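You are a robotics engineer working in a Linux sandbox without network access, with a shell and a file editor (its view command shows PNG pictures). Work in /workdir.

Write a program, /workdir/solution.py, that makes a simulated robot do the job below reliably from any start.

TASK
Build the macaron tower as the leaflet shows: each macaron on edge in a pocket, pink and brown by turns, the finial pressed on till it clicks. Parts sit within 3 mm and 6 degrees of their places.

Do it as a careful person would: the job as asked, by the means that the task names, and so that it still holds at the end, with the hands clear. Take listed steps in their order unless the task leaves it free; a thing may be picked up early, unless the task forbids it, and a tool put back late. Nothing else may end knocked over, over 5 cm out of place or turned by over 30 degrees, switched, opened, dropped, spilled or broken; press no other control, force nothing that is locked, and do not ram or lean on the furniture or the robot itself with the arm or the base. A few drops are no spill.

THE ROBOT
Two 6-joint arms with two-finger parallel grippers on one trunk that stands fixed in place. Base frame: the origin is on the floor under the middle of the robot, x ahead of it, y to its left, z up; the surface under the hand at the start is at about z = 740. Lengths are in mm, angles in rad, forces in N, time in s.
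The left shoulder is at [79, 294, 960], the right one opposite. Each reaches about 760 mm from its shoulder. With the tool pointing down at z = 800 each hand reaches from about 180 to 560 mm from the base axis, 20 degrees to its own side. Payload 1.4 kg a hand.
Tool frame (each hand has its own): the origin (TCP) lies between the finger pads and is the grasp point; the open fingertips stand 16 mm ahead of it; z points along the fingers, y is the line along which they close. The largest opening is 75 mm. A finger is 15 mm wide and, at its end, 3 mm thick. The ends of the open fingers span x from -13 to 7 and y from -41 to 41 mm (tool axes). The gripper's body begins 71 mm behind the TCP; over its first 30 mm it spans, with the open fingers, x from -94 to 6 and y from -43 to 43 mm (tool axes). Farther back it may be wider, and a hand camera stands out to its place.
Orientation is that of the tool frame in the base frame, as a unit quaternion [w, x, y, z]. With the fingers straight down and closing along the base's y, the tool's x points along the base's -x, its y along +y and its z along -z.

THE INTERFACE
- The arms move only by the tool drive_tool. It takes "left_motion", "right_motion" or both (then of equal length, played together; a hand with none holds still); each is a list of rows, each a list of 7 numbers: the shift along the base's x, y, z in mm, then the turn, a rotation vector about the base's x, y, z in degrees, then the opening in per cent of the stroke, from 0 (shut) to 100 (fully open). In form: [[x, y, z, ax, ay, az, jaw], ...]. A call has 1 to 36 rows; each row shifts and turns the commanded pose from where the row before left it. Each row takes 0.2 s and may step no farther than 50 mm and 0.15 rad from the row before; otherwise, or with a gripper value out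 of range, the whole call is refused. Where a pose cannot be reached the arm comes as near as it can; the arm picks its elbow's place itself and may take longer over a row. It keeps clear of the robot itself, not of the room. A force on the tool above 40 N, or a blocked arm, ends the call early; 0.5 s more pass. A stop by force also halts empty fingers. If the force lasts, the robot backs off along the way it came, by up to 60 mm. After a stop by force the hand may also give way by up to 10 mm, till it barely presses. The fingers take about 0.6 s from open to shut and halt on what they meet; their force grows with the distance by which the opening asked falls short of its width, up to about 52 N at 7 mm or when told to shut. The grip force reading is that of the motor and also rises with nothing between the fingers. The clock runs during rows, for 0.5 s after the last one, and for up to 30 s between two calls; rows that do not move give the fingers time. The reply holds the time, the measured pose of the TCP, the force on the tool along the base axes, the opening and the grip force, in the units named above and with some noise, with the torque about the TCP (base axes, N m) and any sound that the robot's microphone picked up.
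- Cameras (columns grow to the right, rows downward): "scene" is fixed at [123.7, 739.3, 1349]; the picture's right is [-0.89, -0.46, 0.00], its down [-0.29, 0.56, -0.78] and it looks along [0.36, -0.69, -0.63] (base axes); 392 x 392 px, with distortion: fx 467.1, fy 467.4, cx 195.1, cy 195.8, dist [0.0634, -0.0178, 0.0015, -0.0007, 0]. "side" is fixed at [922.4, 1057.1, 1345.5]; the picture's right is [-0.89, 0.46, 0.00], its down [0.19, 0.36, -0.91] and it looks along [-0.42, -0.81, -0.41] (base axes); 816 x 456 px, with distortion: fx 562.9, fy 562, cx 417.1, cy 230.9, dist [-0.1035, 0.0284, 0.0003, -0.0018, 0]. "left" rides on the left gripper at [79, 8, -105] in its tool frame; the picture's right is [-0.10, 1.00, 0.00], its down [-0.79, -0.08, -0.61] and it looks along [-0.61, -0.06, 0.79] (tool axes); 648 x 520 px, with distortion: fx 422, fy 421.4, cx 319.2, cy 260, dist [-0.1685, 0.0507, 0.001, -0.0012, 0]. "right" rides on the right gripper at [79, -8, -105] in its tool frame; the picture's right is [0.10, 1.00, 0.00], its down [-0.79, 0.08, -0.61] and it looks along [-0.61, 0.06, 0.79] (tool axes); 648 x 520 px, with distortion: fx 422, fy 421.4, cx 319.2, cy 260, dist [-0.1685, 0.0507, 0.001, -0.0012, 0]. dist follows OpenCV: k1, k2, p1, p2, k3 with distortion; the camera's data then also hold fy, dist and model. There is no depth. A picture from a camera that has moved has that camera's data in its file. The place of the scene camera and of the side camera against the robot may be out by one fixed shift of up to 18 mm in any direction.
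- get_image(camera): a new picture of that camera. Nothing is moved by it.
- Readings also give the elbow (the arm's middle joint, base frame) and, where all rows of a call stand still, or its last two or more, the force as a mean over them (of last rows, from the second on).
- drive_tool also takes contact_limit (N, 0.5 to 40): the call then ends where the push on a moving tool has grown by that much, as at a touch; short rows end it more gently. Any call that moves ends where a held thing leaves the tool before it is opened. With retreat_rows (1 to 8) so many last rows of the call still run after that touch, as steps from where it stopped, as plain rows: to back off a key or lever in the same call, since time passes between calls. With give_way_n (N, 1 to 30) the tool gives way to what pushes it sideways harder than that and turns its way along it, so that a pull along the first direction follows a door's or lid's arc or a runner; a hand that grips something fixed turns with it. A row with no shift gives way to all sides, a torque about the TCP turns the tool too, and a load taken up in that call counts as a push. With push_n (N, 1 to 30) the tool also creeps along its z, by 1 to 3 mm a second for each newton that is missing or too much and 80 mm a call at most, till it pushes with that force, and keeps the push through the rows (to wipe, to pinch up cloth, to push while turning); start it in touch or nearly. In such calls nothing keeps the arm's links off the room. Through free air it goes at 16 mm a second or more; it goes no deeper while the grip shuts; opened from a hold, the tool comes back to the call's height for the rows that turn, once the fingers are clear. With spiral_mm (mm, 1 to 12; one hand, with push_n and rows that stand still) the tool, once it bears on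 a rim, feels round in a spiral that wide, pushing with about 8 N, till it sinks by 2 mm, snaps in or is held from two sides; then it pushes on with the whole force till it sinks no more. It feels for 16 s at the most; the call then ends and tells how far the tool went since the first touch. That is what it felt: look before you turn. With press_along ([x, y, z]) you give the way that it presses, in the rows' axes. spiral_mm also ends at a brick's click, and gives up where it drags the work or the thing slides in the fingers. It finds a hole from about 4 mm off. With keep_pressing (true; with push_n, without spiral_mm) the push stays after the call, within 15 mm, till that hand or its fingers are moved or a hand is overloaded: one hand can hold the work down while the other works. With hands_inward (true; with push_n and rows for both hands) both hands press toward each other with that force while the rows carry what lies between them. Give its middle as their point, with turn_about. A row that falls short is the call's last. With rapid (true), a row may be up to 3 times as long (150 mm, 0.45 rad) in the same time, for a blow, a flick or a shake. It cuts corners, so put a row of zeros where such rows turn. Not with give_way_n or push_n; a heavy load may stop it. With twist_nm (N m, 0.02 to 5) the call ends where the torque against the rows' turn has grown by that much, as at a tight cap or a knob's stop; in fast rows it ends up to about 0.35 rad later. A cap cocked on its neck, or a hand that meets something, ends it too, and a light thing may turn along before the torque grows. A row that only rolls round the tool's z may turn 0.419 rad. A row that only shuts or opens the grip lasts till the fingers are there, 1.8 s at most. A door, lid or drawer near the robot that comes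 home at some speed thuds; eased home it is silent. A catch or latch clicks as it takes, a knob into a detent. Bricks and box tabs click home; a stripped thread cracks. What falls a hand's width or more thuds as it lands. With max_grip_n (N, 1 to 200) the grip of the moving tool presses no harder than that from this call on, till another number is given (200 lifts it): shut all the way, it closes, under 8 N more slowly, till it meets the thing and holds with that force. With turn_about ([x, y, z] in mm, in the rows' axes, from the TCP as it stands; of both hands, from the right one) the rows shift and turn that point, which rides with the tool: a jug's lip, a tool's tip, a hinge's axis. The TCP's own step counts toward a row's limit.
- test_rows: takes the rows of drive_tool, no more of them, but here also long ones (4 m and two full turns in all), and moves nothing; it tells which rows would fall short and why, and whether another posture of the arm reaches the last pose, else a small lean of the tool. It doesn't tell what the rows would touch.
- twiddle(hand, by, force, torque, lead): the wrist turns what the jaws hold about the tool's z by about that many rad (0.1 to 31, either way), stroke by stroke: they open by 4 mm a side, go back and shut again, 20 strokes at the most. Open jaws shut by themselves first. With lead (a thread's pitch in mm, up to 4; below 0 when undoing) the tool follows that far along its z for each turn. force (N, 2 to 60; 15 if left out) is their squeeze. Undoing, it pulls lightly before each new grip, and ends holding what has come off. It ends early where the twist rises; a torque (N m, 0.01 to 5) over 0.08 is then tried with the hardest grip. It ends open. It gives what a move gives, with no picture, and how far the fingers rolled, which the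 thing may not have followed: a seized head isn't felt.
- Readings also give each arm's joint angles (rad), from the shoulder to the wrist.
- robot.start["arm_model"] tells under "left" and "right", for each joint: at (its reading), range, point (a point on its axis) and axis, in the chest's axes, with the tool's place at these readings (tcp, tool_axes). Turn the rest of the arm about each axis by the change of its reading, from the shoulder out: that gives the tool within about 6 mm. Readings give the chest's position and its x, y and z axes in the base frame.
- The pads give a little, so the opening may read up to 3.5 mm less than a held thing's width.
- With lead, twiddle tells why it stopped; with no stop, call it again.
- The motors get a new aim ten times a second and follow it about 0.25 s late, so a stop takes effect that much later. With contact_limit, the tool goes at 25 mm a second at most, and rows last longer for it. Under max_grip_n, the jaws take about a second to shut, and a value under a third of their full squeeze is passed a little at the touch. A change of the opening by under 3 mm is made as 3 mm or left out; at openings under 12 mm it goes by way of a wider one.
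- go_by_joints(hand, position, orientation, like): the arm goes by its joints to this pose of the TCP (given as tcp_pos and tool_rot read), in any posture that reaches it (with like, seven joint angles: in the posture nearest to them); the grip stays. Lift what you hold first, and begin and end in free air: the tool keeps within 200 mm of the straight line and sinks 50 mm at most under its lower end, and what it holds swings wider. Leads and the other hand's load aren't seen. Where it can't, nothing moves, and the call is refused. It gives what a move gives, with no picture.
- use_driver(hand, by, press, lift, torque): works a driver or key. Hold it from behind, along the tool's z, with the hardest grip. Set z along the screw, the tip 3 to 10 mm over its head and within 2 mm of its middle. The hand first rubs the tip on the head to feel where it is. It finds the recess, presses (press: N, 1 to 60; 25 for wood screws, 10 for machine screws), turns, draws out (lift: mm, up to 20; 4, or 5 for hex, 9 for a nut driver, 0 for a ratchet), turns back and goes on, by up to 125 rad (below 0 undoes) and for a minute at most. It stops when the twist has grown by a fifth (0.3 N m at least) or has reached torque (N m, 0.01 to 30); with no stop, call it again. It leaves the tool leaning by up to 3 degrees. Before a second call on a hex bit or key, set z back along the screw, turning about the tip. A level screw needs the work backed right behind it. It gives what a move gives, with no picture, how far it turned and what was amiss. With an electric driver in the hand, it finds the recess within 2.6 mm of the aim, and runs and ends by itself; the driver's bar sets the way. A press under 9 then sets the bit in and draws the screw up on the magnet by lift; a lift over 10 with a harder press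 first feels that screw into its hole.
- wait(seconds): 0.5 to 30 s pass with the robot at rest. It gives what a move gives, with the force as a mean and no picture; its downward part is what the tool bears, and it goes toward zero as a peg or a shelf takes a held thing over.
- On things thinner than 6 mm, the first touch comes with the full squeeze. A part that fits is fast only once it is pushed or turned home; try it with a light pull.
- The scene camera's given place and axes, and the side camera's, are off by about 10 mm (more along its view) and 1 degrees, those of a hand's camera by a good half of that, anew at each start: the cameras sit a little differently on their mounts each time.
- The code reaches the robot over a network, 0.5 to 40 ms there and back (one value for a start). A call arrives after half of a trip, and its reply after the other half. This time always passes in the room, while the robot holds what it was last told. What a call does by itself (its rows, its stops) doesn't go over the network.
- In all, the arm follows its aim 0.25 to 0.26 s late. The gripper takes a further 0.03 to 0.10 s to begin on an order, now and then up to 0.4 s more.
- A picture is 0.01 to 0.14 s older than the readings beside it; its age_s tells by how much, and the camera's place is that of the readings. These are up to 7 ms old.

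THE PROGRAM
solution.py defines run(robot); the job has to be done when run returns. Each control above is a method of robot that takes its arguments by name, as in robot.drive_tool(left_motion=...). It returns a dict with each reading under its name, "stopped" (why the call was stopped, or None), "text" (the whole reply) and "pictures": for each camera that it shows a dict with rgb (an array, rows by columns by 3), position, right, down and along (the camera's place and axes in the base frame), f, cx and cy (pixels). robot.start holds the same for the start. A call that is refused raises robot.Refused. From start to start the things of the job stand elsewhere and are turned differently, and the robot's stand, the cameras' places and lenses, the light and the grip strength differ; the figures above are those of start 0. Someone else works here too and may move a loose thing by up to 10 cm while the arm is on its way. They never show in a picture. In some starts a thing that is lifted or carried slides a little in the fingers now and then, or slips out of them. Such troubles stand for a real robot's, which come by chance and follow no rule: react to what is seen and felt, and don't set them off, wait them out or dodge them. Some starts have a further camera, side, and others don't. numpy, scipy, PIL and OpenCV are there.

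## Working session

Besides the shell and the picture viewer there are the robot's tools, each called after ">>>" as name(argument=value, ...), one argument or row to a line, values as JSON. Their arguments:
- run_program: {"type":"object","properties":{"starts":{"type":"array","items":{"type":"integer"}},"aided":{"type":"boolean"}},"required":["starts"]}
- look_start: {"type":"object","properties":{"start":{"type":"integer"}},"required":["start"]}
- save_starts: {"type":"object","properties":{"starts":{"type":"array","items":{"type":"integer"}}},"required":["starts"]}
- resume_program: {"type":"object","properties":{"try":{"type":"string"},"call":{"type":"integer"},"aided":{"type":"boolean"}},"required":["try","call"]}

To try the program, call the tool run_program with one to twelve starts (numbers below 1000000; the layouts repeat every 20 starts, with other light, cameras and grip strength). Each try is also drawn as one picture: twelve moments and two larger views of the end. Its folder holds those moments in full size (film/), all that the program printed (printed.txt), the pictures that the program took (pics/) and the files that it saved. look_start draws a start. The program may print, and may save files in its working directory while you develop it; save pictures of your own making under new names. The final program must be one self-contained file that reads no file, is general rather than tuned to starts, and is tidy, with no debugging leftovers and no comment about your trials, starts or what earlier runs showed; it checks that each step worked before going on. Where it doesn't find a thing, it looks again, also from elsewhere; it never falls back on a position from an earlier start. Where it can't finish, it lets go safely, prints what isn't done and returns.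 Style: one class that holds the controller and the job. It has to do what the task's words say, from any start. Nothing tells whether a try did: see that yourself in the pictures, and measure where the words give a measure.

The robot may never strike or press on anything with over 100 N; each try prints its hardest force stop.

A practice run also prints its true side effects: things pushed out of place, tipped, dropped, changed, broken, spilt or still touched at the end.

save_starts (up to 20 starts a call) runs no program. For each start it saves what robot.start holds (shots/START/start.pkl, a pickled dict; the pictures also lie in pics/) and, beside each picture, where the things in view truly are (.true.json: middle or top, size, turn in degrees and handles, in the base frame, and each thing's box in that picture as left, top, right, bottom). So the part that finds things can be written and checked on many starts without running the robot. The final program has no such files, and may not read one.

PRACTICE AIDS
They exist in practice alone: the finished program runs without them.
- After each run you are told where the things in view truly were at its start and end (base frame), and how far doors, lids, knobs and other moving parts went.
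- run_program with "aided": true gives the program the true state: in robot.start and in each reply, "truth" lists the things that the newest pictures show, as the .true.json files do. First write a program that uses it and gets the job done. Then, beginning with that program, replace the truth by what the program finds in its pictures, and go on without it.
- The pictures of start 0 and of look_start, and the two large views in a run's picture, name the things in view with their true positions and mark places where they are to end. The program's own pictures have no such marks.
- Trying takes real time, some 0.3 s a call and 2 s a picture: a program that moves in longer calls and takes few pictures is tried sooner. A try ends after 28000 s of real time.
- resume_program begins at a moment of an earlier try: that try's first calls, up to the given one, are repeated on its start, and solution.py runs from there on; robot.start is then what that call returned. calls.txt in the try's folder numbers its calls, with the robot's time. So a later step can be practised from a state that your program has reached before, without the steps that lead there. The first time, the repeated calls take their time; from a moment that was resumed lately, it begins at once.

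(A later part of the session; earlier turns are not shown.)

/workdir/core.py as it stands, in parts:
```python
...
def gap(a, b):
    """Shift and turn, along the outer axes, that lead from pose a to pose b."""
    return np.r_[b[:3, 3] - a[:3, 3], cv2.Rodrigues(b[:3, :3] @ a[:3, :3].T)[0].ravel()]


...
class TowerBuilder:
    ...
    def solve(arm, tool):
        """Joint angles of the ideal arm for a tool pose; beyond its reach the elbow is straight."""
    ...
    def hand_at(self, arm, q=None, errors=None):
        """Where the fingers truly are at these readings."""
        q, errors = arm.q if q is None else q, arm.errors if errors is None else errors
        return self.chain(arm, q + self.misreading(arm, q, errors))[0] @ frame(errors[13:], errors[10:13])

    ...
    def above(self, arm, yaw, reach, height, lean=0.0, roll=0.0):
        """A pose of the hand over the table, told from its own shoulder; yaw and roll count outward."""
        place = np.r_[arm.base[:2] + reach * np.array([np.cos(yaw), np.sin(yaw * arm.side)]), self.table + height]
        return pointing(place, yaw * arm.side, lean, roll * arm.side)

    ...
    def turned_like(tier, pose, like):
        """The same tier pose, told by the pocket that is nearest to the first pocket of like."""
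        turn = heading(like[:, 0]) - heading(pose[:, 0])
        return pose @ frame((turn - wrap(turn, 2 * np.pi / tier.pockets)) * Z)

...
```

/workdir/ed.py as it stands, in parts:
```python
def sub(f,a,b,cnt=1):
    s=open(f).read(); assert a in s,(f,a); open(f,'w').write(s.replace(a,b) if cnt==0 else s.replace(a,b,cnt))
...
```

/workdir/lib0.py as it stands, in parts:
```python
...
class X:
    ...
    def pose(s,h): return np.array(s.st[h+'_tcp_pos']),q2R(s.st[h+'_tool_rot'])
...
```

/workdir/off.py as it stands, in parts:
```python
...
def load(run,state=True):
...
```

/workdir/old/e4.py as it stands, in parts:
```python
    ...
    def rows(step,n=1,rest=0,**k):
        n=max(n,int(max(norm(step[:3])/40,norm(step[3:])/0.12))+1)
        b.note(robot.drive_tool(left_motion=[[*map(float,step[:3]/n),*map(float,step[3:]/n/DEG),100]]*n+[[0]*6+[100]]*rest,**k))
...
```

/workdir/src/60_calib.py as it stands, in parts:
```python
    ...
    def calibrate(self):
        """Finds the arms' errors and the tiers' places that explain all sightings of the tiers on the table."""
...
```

```bash
cd /workdir && cat src/50_find.py src/60_calib.py src/70_plan.py src/75_handle.py
```

```text
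    # ---------------------------------------------------------------- finding things

    def watch(self, arm, thing, far=230.0, roll=0.0, lean=-0.1, height=60.0):
        """Brings the camera about that far from the thing, near this roll and lean, and takes a picture."""
        point, others = thing.pose[:3, 3], [other for other in self.things if other is not thing]
        sight, points = arm.eye[:3, :3] @ unit(np.array([0, -0.2, 1])), self.hand_points(arm, arm.width)
        options = itertools.product(np.arange(-0.6, 0.9, 0.1), np.arange(0, 200, 35), np.arange(-1.8, 1.9, 0.3))
        for tip, more, turn in sorted(options, key=lambda o: (o[0] / 0.2) ** 2 + (o[1] / 70) ** 2 + 4 * abs(o[2] - roll)):
            hand = pointing(point, self.azimuth(arm, point) + turn, lean + tip) @ shift(-arm.eye[:3, 3] - (far + more) * sight)
            q = self.readings_for(arm, hand)
            ray = point + unit(apply(hand, arm.eye[:3, 3]) - point) * np.arange(40, far, 8)[:, None]
            if (self.slack(arm, q) > 0.08 and hand[2, 3] > self.table + height and self.clearance(arm, [q], points)[0] > 25
                    and self.distance(ray, others, "parts").min() > 8):
                self.travel(arm, hand)
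                return self.look(arm)
        raise RuntimeError(f"the {arm.name} camera can't get a view of the {thing.name}")

    def refit(self, thing, view, doubt=(8, 8, 6, 0.02, 0.02, 0.1), reach=9):
        """Brings a thing's pose up to date from a picture, if it is about where it was; the tower moves as one."""
        others = [other for other in self.things if other is not thing]
        fit = (self.fit_outline if thing.colour else self.fit_tier)(thing, [view], thing.pose, doubt, reach, others)
        self.log("refit", thing.name, int(fit.support), fit.share, gap(thing.pose, fit.pose) * np.repeat([1, 1 / DEG], 3))
        if fit.good:
            self.set_pose(thing, fit.pose)
        return fit.good

    def set_pose(self, thing, pose):
        change = pose @ inv(thing.pose)
        for member in self.tower if thing in self.tower else [thing]:
            member.pose = change @ member.pose

    def refit_held(self, arm, view):
        """Finds how the thing sits in the hand."""
        fitter = self.fit_outline if arm.held.colour else self.fit_tier
        fit = fitter(arm.held, [self.from_hand(view)], arm.grasp, (6, 0.7, 6, 0.03, 0.1, 0.03), 9)
        self.log("held", arm.held.name, int(fit.support), fit.share, gap(arm.grasp, fit.pose) * np.repeat([1, 1 / DEG], 3), arm.width)
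        if not fit.good:
            raise RuntimeError(f"the {arm.held.name} isn't in the {arm.name} hand as it should be")
        arm.grasp = fit.pose

    def spot_tiers(self, view, tiers, rough=False):
        """Fits these tiers around the gold pegs in a picture; rough allows for an arm that isn't calibrated."""
        ridges = blur(np.clip(view.light - blur(view.light, 4), -0.1, 0.1), 1.2) * view.free
        doubt = (25, 25, 25, 0.08, 0.08, 0.2) if rough else (8, 8, 5, 0.02, 0.02, 0.2)
        middle = (self.COLUMN_TOP + self.PEG_TOP) / 2
        for pixel, _, area in self.blobs(view, "gold", self.table + self.PEG_TOP):
            if not 60 < area < 350:
                continue
            fits = []
            for tier in tiers:
                tries = self.random.normal(size=(1500 if rough else 300, 4)) * [0.4 * doubt[2], *[0.6 * doubt[3]] * 2, 9]
                peg = self.point_at(view, pixel, self.table + tier.base + middle)
                ray = unit(peg - view.pose[:3, 3])
                poses = np.array([frame((a, b, 0), peg + ray * far) @ frame(yaw * Z, -middle * Z) for far, a, b, yaw in tries])
                walls = tier.ridges[0, ::2] @ poses[:, :3, :3].transpose(0, 2, 1) + poses[:, None, :3, 3]
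                scores = sample(ridges, self.project(view, walls)).sum(1)
                fits += [(tier, self.fit_tier(tier, [view], poses[best], doubt, 6)) for best in np.argsort(-scores)[:3]]
            tier, best = max(fits, key=lambda pair: pair[1].support * pair[1].share ** 2)
            if best.share > 0.75 and best.support > 35:
                yield tier, best

    def spot_parts(self, views, colours):
        """The loose macarons and the finial that these pictures show, each taken from its nearest view."""
        patches = [(norm(place - view.pose[:3, 3]), view, pixel, place, colour) for view in views for colour in colours
                   for pixel, place, area in self.blobs(view, colour, self.table + 18) if 450 < area < 2100]
        found, turns = [], np.arange(6) * np.pi / 6
        for far, view, pixel, place, colour in sorted(patches, key=lambda patch: patch[0]):
            if far > 560 or any(norm((part.pose[:3, 3] - place)[:2]) < 20 for part in found):
                continue
            if colour == "gold":
                starts = [lying(self.point_at(view, pixel, self.table + self.KNOB), yaw) for yaw in np.r_[turns, turns + np.pi]]
                starts.append(shift(self.point_at(view, pixel, self.table + self.FINIAL / 2)))
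            else:
                starts = [lying(self.point_at(view, pixel, self.table + self.RADIUS + 3), yaw) for yaw in turns]
                starts.append(shift(self.point_at(view, pixel, self.table + self.THICK / 2 + 2)))
            part = self.make_part(colour)
            fits = [self.fit_outline(part, [view], start, (8, 8, 4, 0.15, 0.15, 0.3), 6, self.tower) for start in starts]
            best = max(fits, key=lambda fit: fit.support * fit.share)
            known = any(norm(gap(other.pose, best.pose)[:3]) < 18 for other in found)
            if best.good and best.share > 0.8 and best.support > 60 and not known:
                part.pose = best.pose
                found.append(part)
        return found

    # ---------------------------------------------------------------- calibration

    def note_sighting(self, tier, fit):
        """Keeps a tier's pose as the camera saw it, to calibrate the arm by."""
        spread = inv(fit.information + np.eye(6) * 1e-3) + np.diag(np.repeat([0.6, 0.004], 3) ** 2)
        self.sightings.append(record(tier=tier, arm=fit.view.arm, q=fit.view.q, pose=inv(fit.view.pose) @ fit.pose,
                                              weights=np.linalg.cholesky(inv(spread)).T))

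    def calibrate(self):
        """Finds the arms' errors and the tiers' places that explain all sightings of the tiers on the table."""
        tiers = list({id(sighting.tier): sighting.tier for sighting in self.sightings}.values())
        doubt = np.r_[0.025, 0.04, 0.05, 0.07, 0.04, 0.05, 0.004, 0.004, 0.015, 0.02, [2] * 3, [0.008] * 3]

        def unpack(values):
            table, places = 740 + values[32], values[33:].reshape(-1, 3)
            poses = {id(tier): frame(yaw * Z, (x, y, table + tier.base)) for tier, (x, y, yaw) in zip(tiers, places)}
            return dict(left=values[:16], right=values[16:32]), table, poses

        def misses(values):
            errors, _, poses = unpack(values)
            rows = [values[:32] / np.tile(doubt, 2), values[32:33] / 1.5]
            for seen in self.sightings:
                pose = self.hand_at(seen.arm, seen.q, errors[seen.arm.name]) @ seen.arm.eye @ seen.pose
                miss = seen.weights @ gap(self.turned_like(seen.tier, pose, poses[id(seen.tier)]), poses[id(seen.tier)])
                rows.append(miss / (1 + miss @ miss / 60) ** 0.25)
            return np.concatenate(rows)

        start = np.r_[self.left.errors, self.right.errors, self.table - 740,
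                      np.ravel([(*tier.pose[:2, 3], heading(tier.pose[:, 0])) for tier in tiers])]
        result = least_squares(misses, start, x_scale="jac", max_nfev=25, ftol=1e-3)
        errors, self.table, poses = unpack(result.x)
        for arm in self.arms:
            arm.errors = errors[arm.name]
        for tier in tiers:
            tier.pose = poses[id(tier)]
        return norm(result.fun[33:].reshape(-1, 6), axis=1)

    @staticmethod
    def turned_like(tier, pose, like):
        """The same tier pose, told by the pocket that is nearest to the first pocket of like."""
        turn = heading(like[:, 0]) - heading(pose[:, 0])
        return pose @ frame((turn - wrap(turn, 2 * np.pi / tier.pockets)) * Z)

    def sweep(self, arm, aside=0.0):
        """Pictures from above that cover the table on this arm's side; the hand keeps within the robot's width."""
        self.park(self.other(arm))
        views, points = [], self.hand_points(arm, arm.width)
        for yaw, reach, lean, roll in ((-0.1, 175, -0.05, 0), (-0.15, 270, 0, 1.3), (-0.1, 380, 0.1, 0.55),
                                       (-0.6, 370, 0.15, 0), (-0.75, 220, -0.12, 0), (-0.2, 230, 0, -1.7)):
            hand = self.above(arm, yaw - 0.2 * aside, reach + 30 * aside, 240 - 40 * aside, lean, roll + 0.3 * aside)
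            if self.clearance(arm, [self.readings_for(arm, hand)], points)[0] > 25:
                self.travel(arm, hand, jaw=0)
                views.append(self.look(arm))
        return views

    def survey(self):
        """Finds all things, and calibrates both arms on the tiers."""
        views = []
        for aside in (0, 1):
            for view in self.sweep(self.left, aside) + self.sweep(self.right, aside):
                views.append(view)
                for tier, fit in self.spot_tiers(view, self.tiers, rough=True):
                    tier.pose = fit.pose
                    self.note_sighting(tier, fit)
            if all(tier.pose is not None for tier in self.tiers):
                break
        else:
            raise RuntimeError("not all tiers were found")
        self.log("cal", self.calibrate())
        self.fence()
        for arm in reversed(self.arms):
            self.park(self.other(arm))
            self.drive(arm, [np.zeros(6)], jaw=self.STROKE)
            large, own = self.tiers[0], min(self.tiers[1:], key=lambda tier: norm(tier.pose[:3, 3] - arm.base))
            close = []
            for tier, roll, lean in ((own, 0, -0.3), (own, 1.2, 0.2), (large, 1.2, 0), (large, -1.2, 0.2), (own, -1.2, 0)):
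                close.append(self.watch(arm, tier, 220, roll, lean, height=90))
                if len(close) == 1:
                    self.find_fingers(arm, close + [self.make_view(arm, self.robot.start["pictures"][arm.name])])
                for _, fit in self.spot_tiers(self.renew(close[-1]), [tier], rough=True):
                    self.log(arm.name, tier.name, int(fit.support), fit.share, gap(tier.pose, fit.pose))
                    if norm(gap(tier.pose, fit.pose)[:3]) < 40:
                        self.note_sighting(tier, fit)
            self.find_fingers(arm, close)
            views += close
        self.log("cal", self.calibrate())
        self.parts = self.spot_parts([self.renew(view) for view in views], self.COUNTS)
        for part in self.parts:
            if part.colour != "gold":
                self.trays.append(fixture("tray", np.r_[part.pose[:2, 3], self.table], post(26, 0, 13), post(48, 0, 4)))
                self.trays[-1].parts = ()
        self.fence()

    def fence(self):
        """Takes the room to end just beyond the things on the right, and to lean away behind the farthest one."""
        rounds = [(*thing.pose[:2, 3], thing.solids[0].size) for thing in self.tiers + self.parts]
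        right, back = min(min(y - 100 for _, y, _ in rounds), -410), max(x + size + 15 for x, _, size in rounds)
        self.room = [barrier("wall", right * Y + self.table * Z, Y, [(0, 0), (0, 900)], [(60, 290), (60, 380)]),
                     barrier("leaflet", back * X + self.table * Z, -X, [(0, 0), (-220, 400)])]

    # ---------------------------------------------------------------- planning grasps

    def grasps(self, thing):
        """The ways to hold a thing: how much each is disliked, its pose in the hand, its width and the room around it."""
        leans = np.arange(-24, 24) * 7.5 * DEG
        if thing in self.tiers:
            return [record(dislike=0, pose=frame(a * Y, (-3, 0, 2)) @ shift(0, 0, -38), width=2 * self.COLUMN, play=9) for a in leans]
        if thing.colour == "gold":
            return [record(dislike=0, pose=frame(a * Y, (-2, 0, 7)) @ shift(0, 0, 8), width=2 * self.KNOB, play=7) for a in leans]
        faces = record(dislike=0, pose=frame(np.pi / 2 * X, (-1, 0, 10)), width=self.THICK, play=5)
        return [faces] + [record(dislike=2, pose=frame(a * Y, (-1, 0, 10)), width=2 * self.RADIUS, play=4) for a in leans[:24]]

    def holds(self, arm, thing, pose, grasp):
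        """Cost, readings and pose of the hand for each way to have this grasp on the thing at this pose, best first."""
        spins = [frame(a * Z) for a in np.arange(48) * 7.5 * DEG]
        if thing.colour not in (None, "gold"):
            spins += [frame(np.pi * X) @ spin for spin in spins]
        hands = levelled(pose) @ np.array(spins) @ inv(grasp.pose)
        options = []
        for hand in hands[(np.abs(hands[:, 2, 1]) < 0.1) & (hands[:, 2, 2] < -0.4)]:
            q, high = self.readings_for(arm, hand), self.readings_for(arm, shift(self.HOVER * Z) @ hand)
            if min(self.slack(arm, q), self.slack(arm, high)) > 0.05:
                lean, glance = np.arccos(-hand[2, 2]), np.arccos(-hand[2, :3] @ arm.eye[:3, 2])
                strain = [lean / 0.45, glance / 0.35 - 2, (1.3 - q[2]) / 0.35, (abs(q[5]) - 1.7) / 0.3, (abs(high[3]) - 1.3) / 0.2]
                options.append(record(cost=(np.maximum(strain, 0) ** 2).sum(), postures=(q, high), hand=hand))
        return sorted(options, key=lambda option: option.cost)

    def free_hold(self, arm, thing, pose, grasp, options):
        """The best of these holds at which the open hand touches nothing; one that sees the thing is better."""
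        points, best = self.hand_points(arm, grasp.width + 2 * grasp.play), None
        others = [other for other in self.things if other is not thing]
        for option in options:
            if best and best.cost < option.cost:
                break
            room = self.clearance(arm, option.postures, points, [thing])
            if room[0] > 1.5 and room[1] > 8:
                eye = apply(shift(self.HOVER * Z) @ option.hand, arm.eye[:3, 3])
                option.blind = self.distance(np.linspace(pose[:3, 3], eye, 30)[4:], others, "parts").min() < 3
                option.cost += 4 * option.blind + max(0, 1 - room[0] / 4)
                best = option if not best or option.cost < best.cost else best
        return best

    def plan(self, arm, thing, start, goal):
        """The best way for this arm to take the thing from start to goal in one grasp, or None."""
        ways, best = [], None
        for grasp in self.grasps(thing):
            takes = self.holds(arm, thing, start, grasp)
            puts = self.holds(arm, thing, goal, grasp) if takes else []
            if puts:
                ways.append((grasp.dislike + takes[0].cost + puts[0].cost, grasp, takes, puts))
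        for least, grasp, takes, puts in sorted(ways, key=lambda way: way[0]):
            if best and best.cost < least:
                break
            take = self.free_hold(arm, thing, start, grasp, takes)
            put = take and self.free_hold(arm, thing, goal, grasp, puts)
            if put and (not best or grasp.dislike + take.cost + put.cost < best.cost):
                best = record(cost=grasp.dislike + take.cost + put.cost, arm=arm, thing=thing, grasp=grasp, take=take, put=put)
        return best

    # ---------------------------------------------------------------- handling

    def take(self, way, force):
        """Looks at the thing from just above, goes down to it and shuts the fingers."""
        arm, thing, opening = way.arm, way.thing, way.grasp.width + 2 * way.grasp.play + 4
        self.park(self.other(arm))
        own = inv(thing.pose) @ way.take.hand
        if way.take.blind and not self.refit(thing, self.watch(arm, thing, 170)):
            raise RuntimeError(f"the {thing.name} isn't where it was")
        self.travel(arm, shift(self.HOVER * Z) @ thing.pose @ own, jaw=opening + 16)
        if not way.take.blind and not self.refit(thing, self.look(arm)):
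            raise RuntimeError(f"the {thing.name} isn't where it was")
        self.approach(arm, thing.pose @ own, (28, 14, 5, 0), jaw=opening)
        self.drive(arm, [np.zeros(6)] * 2, jaw=0, max_grip_n=force)
        self.log("took", thing.name, gap(thing.pose @ own, self.hand_at(arm)) * np.repeat([1, 1 / DEG], 3), arm.width, self.reply[arm.name + "_grasp_force"])
        if abs(arm.width - way.grasp.width) > 5:
            raise RuntimeError(f"the {arm.name} hand didn't get hold of the {thing.name}")
        seat = inv(self.hand_at(arm)) @ thing.pose
        seat[1, 3] = 0
        arm.held, arm.grasp = thing, aligned(seat, way.grasp.pose @ shift(0, 0, 0) if way.grasp.width == self.THICK else seat)
        arm.grasp[:3, 3] = seat[:3, 3]

    def let_go(self, arm, play):
        """Opens the fingers a little and goes straight up."""
        hand = self.hand_at(arm)
        arm.held.pose, arm.held = hand @ arm.grasp, None
        self.drive(arm, [np.zeros(6)], jaw=arm.width + 2 * play + 2)
        self.follow(arm, self.straight(arm, hand, shift(self.HOVER * Z) @ hand), pace=14, rest=0)

    def seat(self, tier, pocket):
        """The pose of a macaron in this pocket."""
        return tier.pose @ frame(2 * np.pi * pocket / tier.pockets * Z) @ lying((tier.ring, 0, self.RADIUS), 0)
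```

```bash
cd /workdir && cat dev.py e6.py off.py dbg.py mk.sh lg.sh ed.py t16.py t17.py; ls runs
```

```text
# ---- development only
import pickle, time, sys, traceback
np.set_printoptions(precision=2,suppress=True,linewidth=200)
class Rec:
    def __init__(s,robot):
        s.r=robot; s.Refused=robot.Refused; s.start=robot.start; s.calls=[]; s.f=open('log.txt','w'); s.pics=0; s.base=0; s.clock=0
    def log(s,*a): print('[%d p%d %.0fs]'%(len(s.calls),s.pics,s.clock),*[('%.2f'%x if isinstance(x,(float,np.floating)) else x) for x in a],file=s.f,flush=True)
    def __getattr__(s,n):
        f=getattr(s.r,n)
        def call(**k):
            r=f(**k)
            c={a:b for a,b in r.items() if a not in('pictures',)}
            c['pictures']={cn:{a:b for a,b in p.items() if a!='rgb'} for cn,p in r.get('pictures',{}).items()}
            for cn,p in r.get('pictures',{}).items():
                s.pics+=1; c['pictures'][cn]['png']=cv2.imencode('.png',p['rgb'],[cv2.IMWRITE_PNG_COMPRESSION,1])[1]
            s.calls.append((n,k,c)); s.clock=r.get('clock',s.clock)
            odd=[l for l in r['text'].split('\n') if l and not l.startswith(('left_','right_','clock','chest','taken','left joints allow','right joints allow'))]
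            odd=[l for l in odd if 'joints allow' not in l]
            if odd and n!='get_image': s.log('TEXT',odd)
            return r
        return call
    def save(s,b=None):
        st=None if b is None else dict(arms={a.name:(a.errors,a.eye) for a in b.arms},table=b.table,things=[(t.name,t.colour,t.pose) for t in b.tiers+b.parts],full={k:v for k,v in vars(b).items() if k not in('robot','log','reply') and not callable(v)})
        pickle.dump((s.start,s.calls,st),open('rec.pkl','wb'))
def check(b,tag):
    d={k:v for k,v in vars(b).items() if k not in('robot','log','reply') and not callable(v)}
    pickle.dump(d,open('ck_%s_%d.pkl'%(tag,len(b.robot.calls)+b.robot.base),'wb'))
def restore(robot,f):
    R=Rec(robot); b=TowerBuilder.__new__(TowerBuilder); vars(b).update(pickle.load(open('/workdir/runs/'+f,'rb'))); b.robot=R; b.log=R.log; b.reply=robot.start
    R.base=int(f.split('_')[-1][:-4]); return R,b
def make(robot):
    R=Rec(robot); b=TowerBuilder(R); b.log=R.log; return R,b
def run(robot):
    R,b=make(robot)
    try:
        b.survey()
        b.log(len(b.parts),[t.pose[:3,3] for t in b.tiers])
        for a in b.arms: b.log(a.errors[:10]*1e3,a.errors[10:13],a.errors[13:]*1e3)
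        b.log(b.table)
        check(b,'survey')
        L=b.tiers[0]; b.tower=[L]; a=b.left
        b.park(b.right); b.refit(L,b.watch(a,L))
        order=sorted(range(8),key=lambda k:norm(b.seat(L,k)[:3,3]-a.base))
        for k,off,force in zip(order,(2,-2.5,3.2,-4,5,0,0,0),(2,1,3,3,3,6,9,20)):
            loose=[p for p in b.parts if p.colour in('pink','brown') and p not in b.tower]
            ways=[w for w in (b.plan(a,p,p.pose,b.seat(L,k)) for p in loose) if w]
            if not ways: b.log('no way',k); continue
            w=min(ways,key=lambda w:w.cost); m=w.thing
            b.log('way',k,m.name,w.cost,w.grasp.width,w.take.postures[0],w.put.postures[0])
            own=inv(L.pose)@w.put.hand
            b.take(w,force)
            b.travel(a,shift(b.HOVER*Z)@L.pose@own,rise=30)
            def goal():
                return shift(off*b.seat(L,k)[:3,2])@aligned(L.pose@own@a.grasp,b.seat(L,k))@inv(a.grasp)
            def see(tag):
                v=b.look(a); b.refit(L,v); b.refit_held(a,v)
                T=inv(b.seat(L,k))@b.hand_at(a)@a.grasp
                b.log(tag,'off',off,'up,tan,rad',T[:3,3]*[-1,1,1],'axis',np.degrees(T[:2,2]),R.calls[-2][2]['left_wrist_force'])
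            see('high')
            b.approach(a,goal(),(26,17,14)); see('low')
            tr=[]
            for h in (12,10,8,6,3,1):
                b.approach(a,goal(),(h,)); tr.append((inv(b.seat(L,k))@b.hand_at(a)@a.grasp)[[0,2],3]*[-1,1])
            b.log(*tr); see('down')
            b.let_go(a,w.grasp.play)
            v=b.look(a); b.refit(L,v); ok=b.refit(m,v,(4,4,4,.1,.1,.1))
            T=inv(b.seat(L,k))@m.pose; b.log('RESULT',ok,T[:3,3]*[-1,1,1],np.degrees(T[:2,2])); b.tower.append(m)
    except Exception: b.log(traceback.format_exc())
    finally: R.save(b)
import pickle,cv2,numpy as np,types,sys
import core
from core import *
np.set_printoptions(precision=2,suppress=True,linewidth=200)
def load(run,state=True):
    start,calls,st=pickle.load(open(f'runs/{run}/rec.pkl','rb'))
    if state and st and 'full' in st:
        b=TowerBuilder.__new__(TowerBuilder); vars(b).update(st['full']); b.robot=types.SimpleNamespace(start=start)
    else:
        b=TowerBuilder(types.SimpleNamespace(start=start))
        if state and st:
            for a in b.arms: a.errors,a.eye=st['arms'][a.name]
            b.table=st['table']
    b.log=print
    b.st=st; b.calls=calls
    return b
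def getview(b,i):
    n,k,r=b.calls[i]; cam=k['camera']; p=dict(r['pictures'][cam]); p['rgb']=cv2.imdecode(p['png'],1)
    a=b.left if cam=='left' else b.right
    for j in range(i,-1,-1):
        if cam+'_width' in b.calls[j][2]: a.width=b.calls[j][2][cam+'_width'];break
    a.q=b.solve(a,b.camera_pose(p)@inv(a.mount)); v=b.make_view(a,p); v.rgb=p['rgb']; v.i=i; return v
def pics(b): return [i for i,c in enumerate(b.calls) if c[0]=='get_image' and c[1]['camera'] in('left','right')]
import cv2,numpy as np
from core import apply,inv
def draw(b,v,rgb,pts,col=(0,0,255),s=1,im=None):
    if im is None: im=cv2.resize(np.ascontiguousarray(rgb[...,::-1]),None,fx=s,fy=s,interpolation=cv2.INTER_CUBIC)
    for p in b.project(v,np.asarray(pts,float)):
        if np.abs(p).max()<3000: cv2.circle(im,tuple(int(round(((x+.5)*s-.5)*8)) for x in p),8,col,-1,cv2.LINE_AA,3)
    return im
#!/bin/bash
# usage: mk.sh [extra files]  -> solution.py ; core.py is the class alone (for offline work)
cd /workdir; cat src/[0-8]*.py > core.py
if [ $# -gt 0 ]; then cat core.py "$@" > solution.py; else cat src/*.py > solution.py; fi
python3 -c "import ast;ast.parse(open('solution.py').read())"
#!/bin/bash
grep -v "TEXT \[\"[a-z]* joints allow a turn about the tool's z of: \[[^]]*\]\"\]$" runs/$1/log.txt | cut -c1-${2:-200}
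def sub(f,a,b,cnt=1):
    s=open(f).read(); assert a in s,(f,a); open(f,'w').write(s.replace(a,b) if cnt==0 else s.replace(a,b,cnt))
def cut(f,a,b,new):
    s=open(f).read(); i=s.index(a); j=s.index(b,i) if b else len(s); open(f,'w').write(s[:i]+new+s[j:])
from off import *
import json,glob
def truth(s):
    T={}
    for f in glob.glob(f'shots/{s}/pics/*.true.json'):
        for x in json.load(open(f))['things']: T[(x['name'],*x['centre'])]=x
    return list(T.values())
def prep(run):
    b=load(run,False);b.table=b.st['table']
    for a in b.arms: a.errors,a.eye=b.st['arms'][a.name]
    for t,(n,c,p) in zip(b.tiers,b.st['things']): t.pose=p
    S=[]
    for i in pics(b)[:22]:
        v=getview(b,i)
        for t,f in b.spot_tiers(v,b.tiers): b.note_sighting(t,f)
        for p in b.spot_parts([v],['pink','brown','green']): S.append((v.arm.name,v.q,p.colour,p.pose[:3,3],apply(inv(v.pose),p.pose[:3,3])))
    return b,S
if __name__=='__main__':
    D={}
    for run in ('010_start5','011_start18','013_start14','014_start11'):
        b,S=prep(run); b.calls=b.robot=b.log=None; D[run]=(b,S,truth(int(run.split('start')[1]))); print(len(b.sightings),len(S))
    pickle.dump(D,open('v/cal.pkl','wb'))
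from off import *
D=pickle.load(open('v/cal.pkl','rb'))
J=[]
for run,(b,S,T) in D.items():
  tt={x['name']:x for x in T if 'tier' in x['name']}
  a=b.left
  sg=[s for s in b.sightings if s.arm is a and s.tier.name in tt]
  ms=[(q,c,min((np.array(x['centre'])-[0,0,.5] for x in T if x['name'].startswith(col)),key=lambda y:norm(y-w-(np.array(tt['large tier']['centre'])-b.tiers[0].pose[:3,3])*[1,1,0]))) for n,q,col,w,c in S if n==a.name]
  J.append((b,a,tt,sg,ms))
def res1(j,e,g,pr=0):
    b,a,tt,sg,ms=j
    r=[e[:16]/np.r_[[.1]*6,.01,.01,.03,.03,[2]*3,[.008]*3],e[16:22]/np.r_[[1]*3,[.005]*3]*g[5],e[22:]/.3]
    eye=a.eye@frame(e[19:22],e[16:19]) 
    for s in sg:
        k=int(s.tier.name[0]=='m')
        x=tt[s.tier.name];P=frame(np.radians(x['yaw']+90)*Z,(*(x['centre'][:2]+e[22+2*k:24+2*k]),740+s.tier.base+g[3+k]))
        o=s.pose.copy();o[:3,3]*=1+g[k]
        p=b.hand_at(a,s.q,e[:16])@eye@o; d=gap(b.turned_like(s.tier,p,P),P); d[5]*=.1; r.append(s.weights@d)
        if pr: print('   ',s.tier.name[0],int(norm(o[:3,3])),d[:3].round(1),(d[3:5]*1e3).round(),(s.weights@d).round(1))
    for q,c,w in ms:
        d=(apply(b.hand_at(a,q,e[:16])@eye,c*(1+g[2]))-w)/(norm(c)/150); r.append(d/(1+d@d/10)**.5)
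    return np.concatenate(r)
def res(x): return np.concatenate([res1(j,x[5+26*k:31+26*k],np.r_[x[:5],1e3]) for k,j in enumerate(J)])
x0=np.r_[np.zeros(5),np.concatenate([np.r_[j[1].errors,np.zeros(10)] for j in J])]
r=least_squares(res,x0,x_scale='jac',max_nfev=8);print(r.x[:3]*100,r.x[3:5],np.sqrt(np.mean(r.fun**2)))
for k,j in enumerate(J):
    e=r.x[5+26*k:31+26*k];print((e[:10]*1e3).round(),e[10:13].round(1),(e[13:16]*1e3).round())
    b,a=j[:2]
    print('    tcp err',*[gap(b.chain(a,q)[0],b.hand_at(a,q,e[:16]))[:3].round() for q in [b.solve(a,b.above(a,*p)) for p in((-.3,300,230),(-.3,200,30),(-.3,330,30),(-.3,450,30),(-.3,330,30,0,1.5))]])
    if k==2: res1(j,e,np.r_[r.x[:5],1e3],1)
002_start1
003_start0
004_start14
005_start11
005_start18
005_start5
006_start11
006_start5
007_start5
008_start5
009_start11
010_start2
010_start5
011_start18
012_start14
013_start14
014_start11
```

View /workdir/start0/pics/000_side.png

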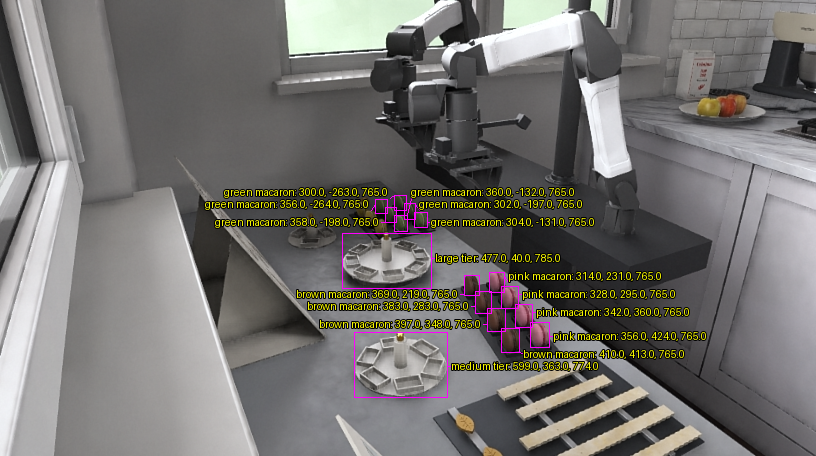

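View /workdir/start0/pics/000_left.png

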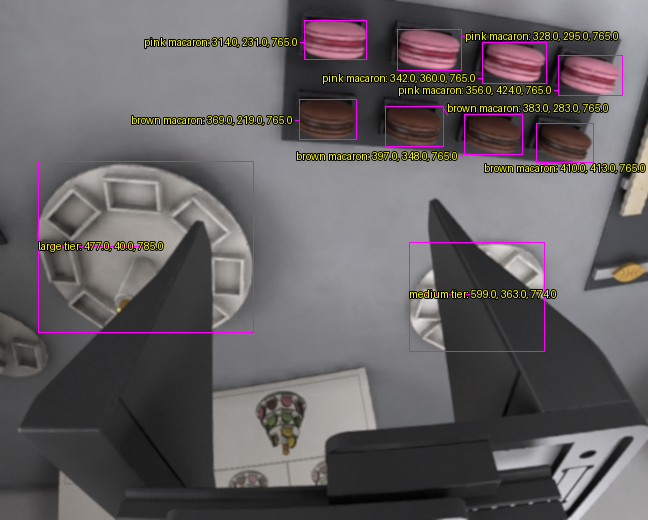

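```bash
cd /workdir && ls runs/011_start18 runs/014_start11 && ./lg.sh 011_start18 170 | tail -60; cat lay.py | head -40
```

```text
runs/011_start18:
calls.txt
film
film.png
log.txt
pics
printed.txt
rec.pkl
solution.py

runs/014_start11:
calls.txt
film
film.png
log.txt
pics
printed.txt
rec.pkl
solution.py
[77 p29 146s] refit pink macaron 45 0.94 [ 0.26 -0.41 -2.9   0.   -0.84 -0.22]
[82 p29 153s] took pink macaron [ 0.02 -0.34 -0.76 -0.14  0.03 -0.44] 21.30 5.60
[84 p30 160s] refit large tier 92 0.88 [ 0.38 -3.16 -0.6   0.09  0.02 -0.19]
[84 p30 160s] held pink macaron 18 0.82 [-0.15 -0.22  1.11  0.44 -0.02 -0.02] 21.30
[84 p30 160s] high off 1 up,tan,rad [43.52  0.08  2.36] axis [-1.09  0.88] [-3.1, 4.9, 1.0]
[88 p31 164s] refit large tier 67 0.92 [-0.25  0.09  0.15 -0.04 -0.08  0.02]
[88 p31 164s] held pink macaron 17 0.77 [ 0.14 -0.01 -0.17  0.66 -0.51 -0.04] 21.30
[88 p31 164s] low off 1 up,tan,rad [14.67  1.04  0.45] axis [-1.    0.05] [0.5, 0.3, 2.4]
[89 p31 165s] 12 [11.45 -0.96  0.66] [1.1, -0.6, 0.6]
[90 p31 166s] 10 [10.51 -0.73  0.54] [0.0, 0.3, 3.3]
[91 p31 167s] 8 [7.09 0.24 1.28] [0.3, 1.4, 2.5]
[92 p31 168s] 6 [ 5.79 -0.88  1.15] [0.5, -0.6, 2.3]
[93 p31 169s] 3 [ 2.71 -0.59  1.44] [1.3, -1.3, -0.1]
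[94 p31 170s] 1 [1.06 0.34 1.02] [-2.2, 5.2, 1.1]
[95 p32 170s] refit large tier 53 0.90 [-0.34 -0.    0.18 -0.06  0.12 -0.09]
[95 p32 170s] held pink macaron 17 0.77 [-0.07  0.01 -0.02  0.45 -0.8   0.03] 21.30
[95 p32 170s] down off 1 up,tan,rad [0.82 1.71 0.56] axis [-0.33 -0.32] [-2.2, 5.2, 1.1]
[98 p33 172s] refit large tier 83 0.94 [ 0.1   0.36  0.32  0.06 -0.08  0.06]
[98 p33 172s] refit pink macaron 44 0.92 [ 0.58  0.62 -0.33  0.11  0.11  0.13]
[98 p33 172s] RESULT True [0.28 1.33 0.06] [-0.52 -0.25]
[98 p33 172s] way 5 pink macaron 0.00 22.00 [-0.45  0.15  2.59  0.48  1.59  1.02] [0.54 0.55 1.89 0.77 1.58 0.49]
[100 p34 179s] refit pink macaron 46 0.96 [ 0.57  0.92 -2.35 -0.03 -0.56 -0.23]
[105 p34 186s] took pink macaron [0.07 0.14 0.58 0.07 0.01 0.16] 21.30 5.50
[107 p35 191s] refit large tier 81 0.82 [-0.14  1.56 -0.91  0.03 -0.    0.01]
[107 p35 191s] held pink macaron 19 0.79 [-0.98 -0.28  3.43  0.68  0.74 -0.73] 21.30
[107 p35 191s] high off -1.50 up,tan,rad [39.34 -2.12 -2.67] axis [-1.05 -1.59] [-0.8, 0.5, 1.6]
[111 p36 195s] refit large tier 63 0.82 [ 0.29  0.56 -0.2  -0.01 -0.08 -0.09]
[111 p36 195s] held pink macaron 20 0.83 [-0.15 -0.08  0.6  -0.34  0.89 -0.09] 21.30
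[111 p36 195s] low off -1.50 up,tan,rad [14.42 -0.98 -2.79] axis [-0.01 -0.21] [-0.5, -0.3, 3.2]
[112 p36 196s] 12 [11.97  0.2  -2.07] [0.6, -1.4, 2.1]
[113 p36 197s] 10 [10.03  1.04 -1.94] [-3.2, 0.8, 1.0]
[114 p36 198s] 8 [ 6.85  1.29 -1.79] [-4.5, 2.4, 0.7]
[115 p36 199s] 6 [ 6.28  0.34 -1.27] [-4.2, 1.6, 2.0]
[116 p36 200s] 3 [ 4.37 -1.23 -2.2 ] [0.5, 0.5, 2.2]
[117 p36 201s] 1 [ 0.89 -0.33 -2.09] [0.3, 0.0, 3.5]
[118 p37 201s] refit large tier 48 0.79 [-0.67 -0.68  0.53  0.14 -0.03 -0.05]
[118 p37 201s] held pink macaron 19 0.79 [ 0.44  0.13 -0.83  0.37  0.55 -0.21] 21.30
[118 p37 201s] down off -1.50 up,tan,rad [ 1.4  -0.73 -1.18] axis [-0.3   0.09] [0.3, 0.0, 3.5]
[121 p38 204s] refit large tier 81 0.94 [-0.22  0.35  0.16  0.09  0.05  0.07]
[121 p38 204s] refit pink macaron 45 0.94 [-1.99  0.73 -1.35 -0.48 -0.91  0.14]
[121 p38 204s] RESULT True [-0.23  0.98 -0.81] [-0.83  0.03]
[121 p38 204s] way 0 brown macaron 0.00 22.00 [ 0.01  0.25  2.49  0.46  1.59 -1.66] [0.96 0.75 1.53 0.93 1.59 0.13]
[123 p39 209s] refit brown macaron 44 0.92 [-0.59 -0.25  0.36 -0.03  0.45  0.04]
[128 p39 216s] took brown macaron [-0.91 -0.16 -0.95 -0.   -0.33 -0.29] 21.30 4.80
[130 p40 222s] refit large tier 83 0.86 [ 2.1  -1.28 -0.42 -0.3   0.23  0.16]
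[130 p40 222s] held brown macaron 16 0.73 [-1.53 -0.19  2.97 -0.21  0.51 -0.78] 21.30
[130 p40 222s] high off 2 up,tan,rad [38.8  -0.09  2.32] axis [0.38 0.38] [0.0, -0.4, 1.3]
[134 p41 226s] refit large tier 64 0.81 [ 0.35  0.57 -0.1   0.38 -0.12  0.27]
[134 p41 226s] held brown macaron 15 0.68 [ 0.12 -0.02 -0.08  0.1  -0.3  -0.1 ] 21.30
[134 p41 226s] Traceback (most recent call last):
  File "solution.py", line 974, in run
    b.approach(a,goal(),(26,17,14)); see('low')
                                     ~~~^^^^^^^
  File "solution.py", line 970, in see
    v=b.look(a); b.refit(L,v); b.refit_held(a,v)
                               ~~~~~~~~~~~~^^^^^
  File "solution.py", line 683, in refit_held
    raise RuntimeError(f"the {arm.held.name} isn't in the {arm.name} hand as it should be")
RuntimeError: the brown macaron isn't in the left hand as it should be

from vis0 import *
import json
for s in range(20):
    th=json.load(open(f'shots/{s}/pics/000_scene.true.json'))['things']
    if len(th)<16: th=max((json.load(open(f'shots/{s}/pics/000_{c}.true.json'))['things'] for c in('scene','side','left','right')),key=len)
    g=lambda n:np.array([t['centre'][:2] for t in th if n in t['name']])
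    yaw=lambda n:[t['yaw'] for t in th if n in t['name']][0]
    c=g('large')[0];m=g('medium')[0]
    lc=np.r_[g('pink'),g('brown')].mean(0);ly=np.radians(yaw('pink')+90);ry=np.radians(yaw('green')+90)
    rc=g('green').mean(0)+28*np.array([np.cos(ry),np.sin(ry)])
    def box(P,c,a,h):
        d=np.abs((P-c)@Rv([0,0,a])[:2,:2])-h;return np.linalg.norm(np.maximum(d,0),axis=-1)
    cor=lambda c,a,h:c+np.array([[-1,-1],[-1,1],[1,1],[1,-1]])*h@Rv([0,0,a])[:2,:2].T
    hl=np.array([58,134]);hr=np.array([86,101])
    hull=cv2.convexHull(np.r_[cor(lc,ly,hl),cor(rc,ry,hr),[c+[98,0],m+[77,0]]].astype(np.float32))
    P=np.mgrid[200:640:5,-250:300:5].reshape(2,-1).T.astype(float)
    ok=(box(P,lc,ly,hl)>108)&(box(P,rc,ry,hr)>108)&(np.linalg.norm(P-m,axis=1)>190)&np.array([cv2.pointPolygonTest(hull,tuple(p),True)>75 for p in P])
    P=P[ok];dl=np.linalg.norm(P-[60,300],axis=1);dr=np.linalg.norm(P-[60,-300],axis=1)
    print(s,c,'L',P[dl.argmin()],round(dl.min()),'R',P[dr.argmin()],round(dr.min()),'(L %d)'%dl[dr.argmin()],'trays',lc-c,rc-c,round(np.degrees(ly)),round(np.degrees(ry)),'med',round(np.linalg.norm(m-[60,300])),'far mac',round(np.linalg.norm(g('brown')-[60,300],axis=1).max()))
```

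```bash
cd /workdir && ls -t v | head -70; ls pics | head -20; cat runs/014_start11/printed.txt | tail -5; ./lg.sh 014_start11 170 | tail -22
```

```text
cal.pkl
a.png
a.jpg
handeye.pkl
Ms.pkl
M.pkl
m_right.jpg
m_left.jpg
m_side.jpg
m_scene.jpg
[50 p22 108s] left medium tier 116 1.00 [-1.96 -7.84 -3.76  0.    0.02 -2.09]
[50 p22 108s] cal [4.93 3.92 4.18 3.57 5.82 2.64 5.97 3.16 6.06 5.58 2.24 3.02 5.91 2.07 1.76 4.86 4.82 4.37 3.32 4.   1.18 4.73 3.99 2.03]
[50 p22 108s] Traceback (most recent call last):
  File "solution.py", line 974, in run
    b.survey()
    ~~~~~~~~^^
  File "solution.py", line 831, in survey
    self.parts = self.spot_parts([self.renew(view) for view in views], self.COUNTS)
                 ~~~~~~~~~~~~~~~^^^^^^^^^^^^^^^^^^^^^^^^^^^^^^^^^^^^^^^^^^^^^^^^^^^
  File "solution.py", line 738, in spot_parts
    fits = [self.fit_outline(part, [view], start, (8, 8, 4, 0.15, 0.15, 0.3), 6, self.tower) for start in starts]
            ~~~~~~~~~~~~~~~~^^^^^^^^^^^^^^^^^^^^^^^^^^^^^^^^^^^^^^^^^^^^^^^^^^^^^^^^^^^^^^^^
  File "solution.py", line 650, in fit_outline
    edges = edges[:, self.in_sight(view, edges[0], others)]
                     ~~~~~~~~~~~~~^^^^^^^^^^^^^^^^^^^^^^^^
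  File "solution.py", line 556, in in_sight
    free = sample(view.free, self.project(view, points)) > 0.99
           ~~~~~~^^^^^^^^^^^^^^^^^^^^^^^^^^^^^^^^^^^^^^^
  File "solution.py", line 91, in sample
    at = np.clip(pixels, -9, 9999).astype(np.float32).reshape(-1, pixels.shape[-2], 2)
ValueError: cannot reshape array of size 0 into shape (0,2)
```

```bash
cd /workdir && python3 - <<'E'
from ed import *
f='src/60_calib.py'
sub(f,"""            rows = [values[:32] / np.tile(doubt, 2), values[32:33] / 1.5]
""","""            rows = [(values[:32] - np.tile(usual, 2)) / np.tile(doubt, 2), values[32:33] / 1.5]
            for arm in self.arms:
                for hand in (self.above(arm, -0.3, 230, 230), self.above(arm, -0.3, 400, 30)):
                    rows.append(gap(hand, self.hand_at(arm, self.solve(arm, hand), errors[arm.name]))[:3] / 4)
""")
sub(f,"""        doubt = np.r_[0.025, 0.04, 0.05, 0.07, 0.04, 0.05, 0.004, 0.004, 0.015, 0.02, [2] * 3, [0.008] * 3]
""","""        usual = np.r_[np.zeros(6), 0.002, 0.002, 0.01, 0.01, np.zeros(6)]
        doubt = np.r_[0.025, 0.04, 0.05, 0.07, 0.04, 0.05, 0.003, 0.003, 0.012, 0.015, [2] * 3, [0.008] * 3]
""")
sub(f,"result.fun[33:]","result.fun[45:]")
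sub(f,"np.repeat([0.6, 0.004], 3)","np.repeat([1.0, 0.005], 3)")
E
./mk.sh dev.py e6.py; cat > t18.py <<'E'
from off import *
D=pickle.load(open('v/cal.pkl','rb'))
for run,(b,S,T) in D.items():
    b.log=print
    for s in b.sightings:
        sp=inv(s.weights.T@s.weights)-np.diag(np.repeat([0.6, 0.004], 3) ** 2)+np.diag(np.repeat([1.0, 0.005], 3) ** 2); s.weights=np.linalg.cholesky(inv(sp)).T
    for a in b.arms: a.errors=np.zeros(16)
    r=b.calibrate();r=b.calibrate()
    tt={x['name']:x for x in T if 'tier' in x['name']}
    print(run,np.sqrt(np.mean(r**2)/6).round(2),b.table,[(t.pose[:2,3]-tt[t.name]['centre'][:2]).round(1) for t in b.tiers[:2]])
    for a in b.arms: print((a.errors[:10]*1e3).round(),a.errors[10:13].round(1),(a.errors[13:]*1e3).round())
E
python3 t18.py
```

```text
010_start5 0.99 741.1694723225622 [array([6.5, 9.3]), array([-2.2, 13.4])]
[-42.   6.   2.  13. -27. -38.   1.   5.  10.   8.] [ 1.3  0.4 -0. ] [-1. -6.  1.]
[ 17. -27.  37. -86. -30.  69.   3.   3.   3.  18.] [-0.  -0.2  0.3] [-5. -3.  2.]
011_start18 0.99 741.4652655872695 [array([ 0.1, -8. ]), array([  7.8, -13.2])]
[ 23. -22.  31. -67. -15.  50.   2.   0.  12.  14.] [ 1.6 -0.3 -0.3] [ 5. -6. -1.]
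[-31.   8.   9.  40.  16.  -1.   0.   3.  16.   7.] [-0.3  0.9  0.9] [-2. -6. -1.]
013_start14 3.08 744.2063141835038 [array([-21.4,  -1.5]), array([-15.3,  -3.6])]
[ 20.  -5.  11.  48.  14. -42.   2.   4.  10.  12.] [0.7 0.2 0. ] [-1. -3.  1.]
[ -1. -10.  -8. 109. -17.   4.   0.   8.  17.  24.] [-0.6 -2.2  8.4] [  4. -10.   2.]
014_start11 1.26 740.8031335307596 [array([-0.3,  2.3]), array([-3.6,  6.9])]
[-10.   4.  12.   6.  13.  -3.   0.   4.  12.  24.] [-1.4 -0.1 -1. ] [ 3. -2.  0.]
[ 37.   1.   9. -42.  51. -30.   1.  -1.   7.  10.] [ 0.3 -1.2  0.4] [-3. -8.  0.]
```

```bash
cd /workdir && cat >> t18.py <<'E'
    if '14' in run[4:]:
        for s,x in zip(b.sightings,r):
            p=b.hand_at(s.arm,s.q)@s.arm.eye@s.pose; d=gap(b.turned_like(s.tier,p,s.tier.pose),s.tier.pose)
            print(s.arm.name[0],s.tier.name[0],int(norm(s.pose[:3,3])),x.round(1),d[:3].round(1),(d[3:]*1e3).round(),s.q)
E
python3 t18.py | tail -32; ./lg.sh 013_start14 | head -24
```

```text
013_start14 3.08 744.2063141835038 [array([-21.4,  -1.5]), array([-15.3,  -3.6])]
[ 20.  -5.  11.  48.  14. -42.   2.   4.  10.  12.] [0.7 0.2 0. ] [-1. -3.  1.]
[ -1. -10.  -8. 109. -17.   4.   0.   8.  17.  24.] [-0.6 -2.2  8.4] [  4. -10.   2.]
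l l 485 1.8 [ 1.5 -0.8  0.4] [-2. -2. -2.] [ 0.1  -0.15  1.98  1.36  1.57  0.01]
l m 380 1.9 [-0.  -1.6  0.8] [-1.  2. -4.] [-0.01  0.04  1.79  1.32  1.57  1.12]
l m 348 2.4 [1.9 0.3 0.7] [-2. -7.  3.] [0.04 0.5  1.18 1.35 1.57 0.51]
l m 373 1.4 [-1.   0.9 -0.4] [-1. -3.  0.] [0.61 0.43 1.28 1.3  1.56 0.01]
l l 359 1.3 [-0.   1.  -0.3] [ 2. -4.  2.] [0.61 0.43 1.28 1.3  1.56 0.01]
l s 532 5.9 [-0.5 -8.2 -5.4] [ 8. -1. 10.] [0.61 0.43 1.28 1.3  1.56 0.01]
l m 436 2.2 [-0.   2.   0.5] [ 2. -4.  3.] [ 0.75  0.06  1.79  1.39  1.57 -0.  ]
l m 381 0.8 [-0.2 -0.   0.2] [ 0.  4. -3.] [ 0.39 -0.18  1.98  1.33  1.57 -1.51]
l l 467 0.7 [ 0.2 -0.4 -0.4] [ 1. -0. -2.] [ 0.39 -0.18  1.98  1.33  1.57 -1.51]
r l 484 4.7 [-1.6  2.3  3.3] [  8. -12.  -2.] [ 0.1  -0.16  1.98  1.36  1.57 -0.  ]
r s 404 3.2 [ 0.4  0.  -2.4] [ 16. -10.   9.] [0.   0.04 1.79 1.32 1.57 1.13]
r s 367 6.7 [-2.9 -6.4 -4. ] [ 10. -11.  -0.] [0.03 0.5  1.19 1.35 1.56 0.51]
r s 394 6.2 [-0.7 -6.9 -2.7] [ 7. -5.  0.] [0.61 0.43 1.29 1.29 1.56 0.  ]
r l 360 2.8 [ 0.6 -1.9  0.5] [ -2. -11.  -1.] [0.61 0.43 1.29 1.29 1.56 0.  ]
r m 531 2.7 [ 0.2 -2.7  1.3] [-5. -8. -1.] [0.61 0.43 1.29 1.29 1.56 0.  ]
r s 467 3.4 [-0.2 -1.7 -3.6] [ 5. -4.  3.] [ 0.75  0.08  1.77  1.4   1.57 -0.  ]
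r l 462 4.7 [-2.3 -2.8  2.5] [ -4. -15.   5.] [ 0.39 -0.17  1.98  1.33  1.58 -1.51]
r s 243 20.0 [19.6 47.6 -5.4] [ 15.   3. -32.] [ 0.19  1.02  0.8   1.39  1.59 -0.  ]
r s 223 20.0 [19.3 48.  -3.3] [  1.  12. -35.] [ 0.22  0.65  1.49  0.93  1.64 -1.14]
r l 214 2.7 [ 0.5 -0.4  0. ] [ -6. -12.   3.] [0.88 0.56 1.67 0.77 1.77 1.25]
r s 268 20.8 [25.8 50.8 -2.4] [ 14. -15. -31.] [0.18 0.62 1.53 0.9  1.6  1.22]
l m 218 2.6 [-1.3  0.3  1.6] [-5. -8.  3.] [0.18 1.01 1.   1.37 1.55 0.03]
l m 249 1.1 [-0.3  0.6 -0.8] [-2.  1.  1.] [0.32 0.37 1.92 0.76 1.74 1.33]
l l 214 2.4 [ 0.1  1.3 -0.4] [ 7. -8.  1.] [0.82 0.58 1.6  0.86 1.66 1.25]
l l 214 1.9 [ 0.1  0.9 -0.5] [ 4. -6. -3.] [ 0.75  0.65  1.5   0.88  1.38 -1.23]
l m 245 1.7 [ 0.4 -0.7 -0.1] [-7. -4. -3.] [ 0.2   0.53  1.67  0.9   1.54 -1.18]
014_start11 1.26 740.8031335307596 [array([-0.3,  2.3]), array([-3.6,  6.9])]
[-10.   4.  12.   6.  13.  -3.   0.   4.  12.  24.] [-1.4 -0.1 -1. ] [ 3. -2.  0.]
[ 37.   1.   9. -42.  51. -30.   1.  -1.   7.  10.] [ 0.3 -1.2  0.4] [-3. -8.  0.]
[26 p12 44s] cal [1.77 2.52 3.48 1.92 2.39 1.74 1.34 2.02 2.28 4.77 3.79 2.26 3.64 3.32 2.91 2.98 3.23]
[30 p13 63s] right small tier 47 0.90 [-20.18 -55.27  14.66  -0.01   0.01   0.03]
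[32 p14 67s] right small tier 51 0.86 [-25.3  -59.16  14.28   0.01  -0.01  -2.06]
[34 p15 70s] right large tier 139 0.99 [-1.23  1.49 11.27  0.03 -0.    2.35]
[36 p16 75s] right large tier 133 0.99 [ 3.48 -2.03 10.91 -0.01  0.02 -1.58]
[38 p17 79s] right small tier 44 1.00 [-25.52 -59.62  12.68  -0.     0.01   0.03]
[42 p18 92s] left medium tier 119 1.00 [ 6.08 -6.21  6.26  0.01  0.    2.09]
[44 p19 96s] left medium tier 109 1.00 [ 7.06 -0.57  9.39  0.    0.    2.09]
[46 p20 99s] left large tier 143 0.99 [ 4.93 -3.21  9.25  0.02  0.01  3.14]
[48 p21 104s] left large tier 140 0.99 [-5.59 -1.61  9.75 -0.01  0.   -1.57]
[50 p22 108s] left medium tier 120 1.00 [-2.7  -4.34  8.71 -0.    0.01 -2.09]
[50 p22 108s] cal [2.6  3.04 3.02 1.89 2.   1.91 1.43 2.61 2.96 5.35 4.32 3.04 2.94 3.37 3.81 3.21 3.   4.91 4.02 2.8  1.55 2.66 2.97 1.44]
[50 p22 108s] 19 [array([340.93,  -8.2 , 768.78]), array([420.62, 220.88, 746.78]), array([ 469.11, -226.41,  746.78])]
[50 p22 108s] [ 15.82  -8.74  15.52  48.79  11.42 -37.94   1.85   2.86   7.68  12.94] [1.04 0.31 1.71] [-1.82 -5.71  0.75]
[50 p22 108s] [-15.68  -9.31  25.37  69.87 -19.22 -21.69   1.32   8.88  12.24 -23.26] [1.14 0.84 2.05] [ 5.08 -8.28 -1.15]
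[50 p22 108s] 742.78
[52 p23 128s] refit large tier 146 0.99 [-0.88 -0.84  0.27  0.02  0.47 -0.29]
[52 p23 128s] way 5 brown macaron 0.00 22.00 [ 0.59  0.32  2.36  0.41  1.57 -0.81] [ 0.93  0.49  1.97  0.64  1.57 -1.5 ]
[54 p24 133s] refit brown macaron 96 1.00 [ 2.3   0.07  1.15  0.12  0.45 -1.03]
[59 p24 141s] took brown macaron [ 1.53 -0.99 -0.22 -0.14 -0.49 -0.17] 20.90 3.70
[60 p24 144s] TEXT ['stopped in row 10 (left hand): the held thing left the tool; the commanded pose is now the measured one']
[60 p24 144s] Traceback (most recent call last):
  File "solution.py", line 990, in run
    b.travel(a,shift(b.HOVER*Z)@L.pose@own,rise=30)
```

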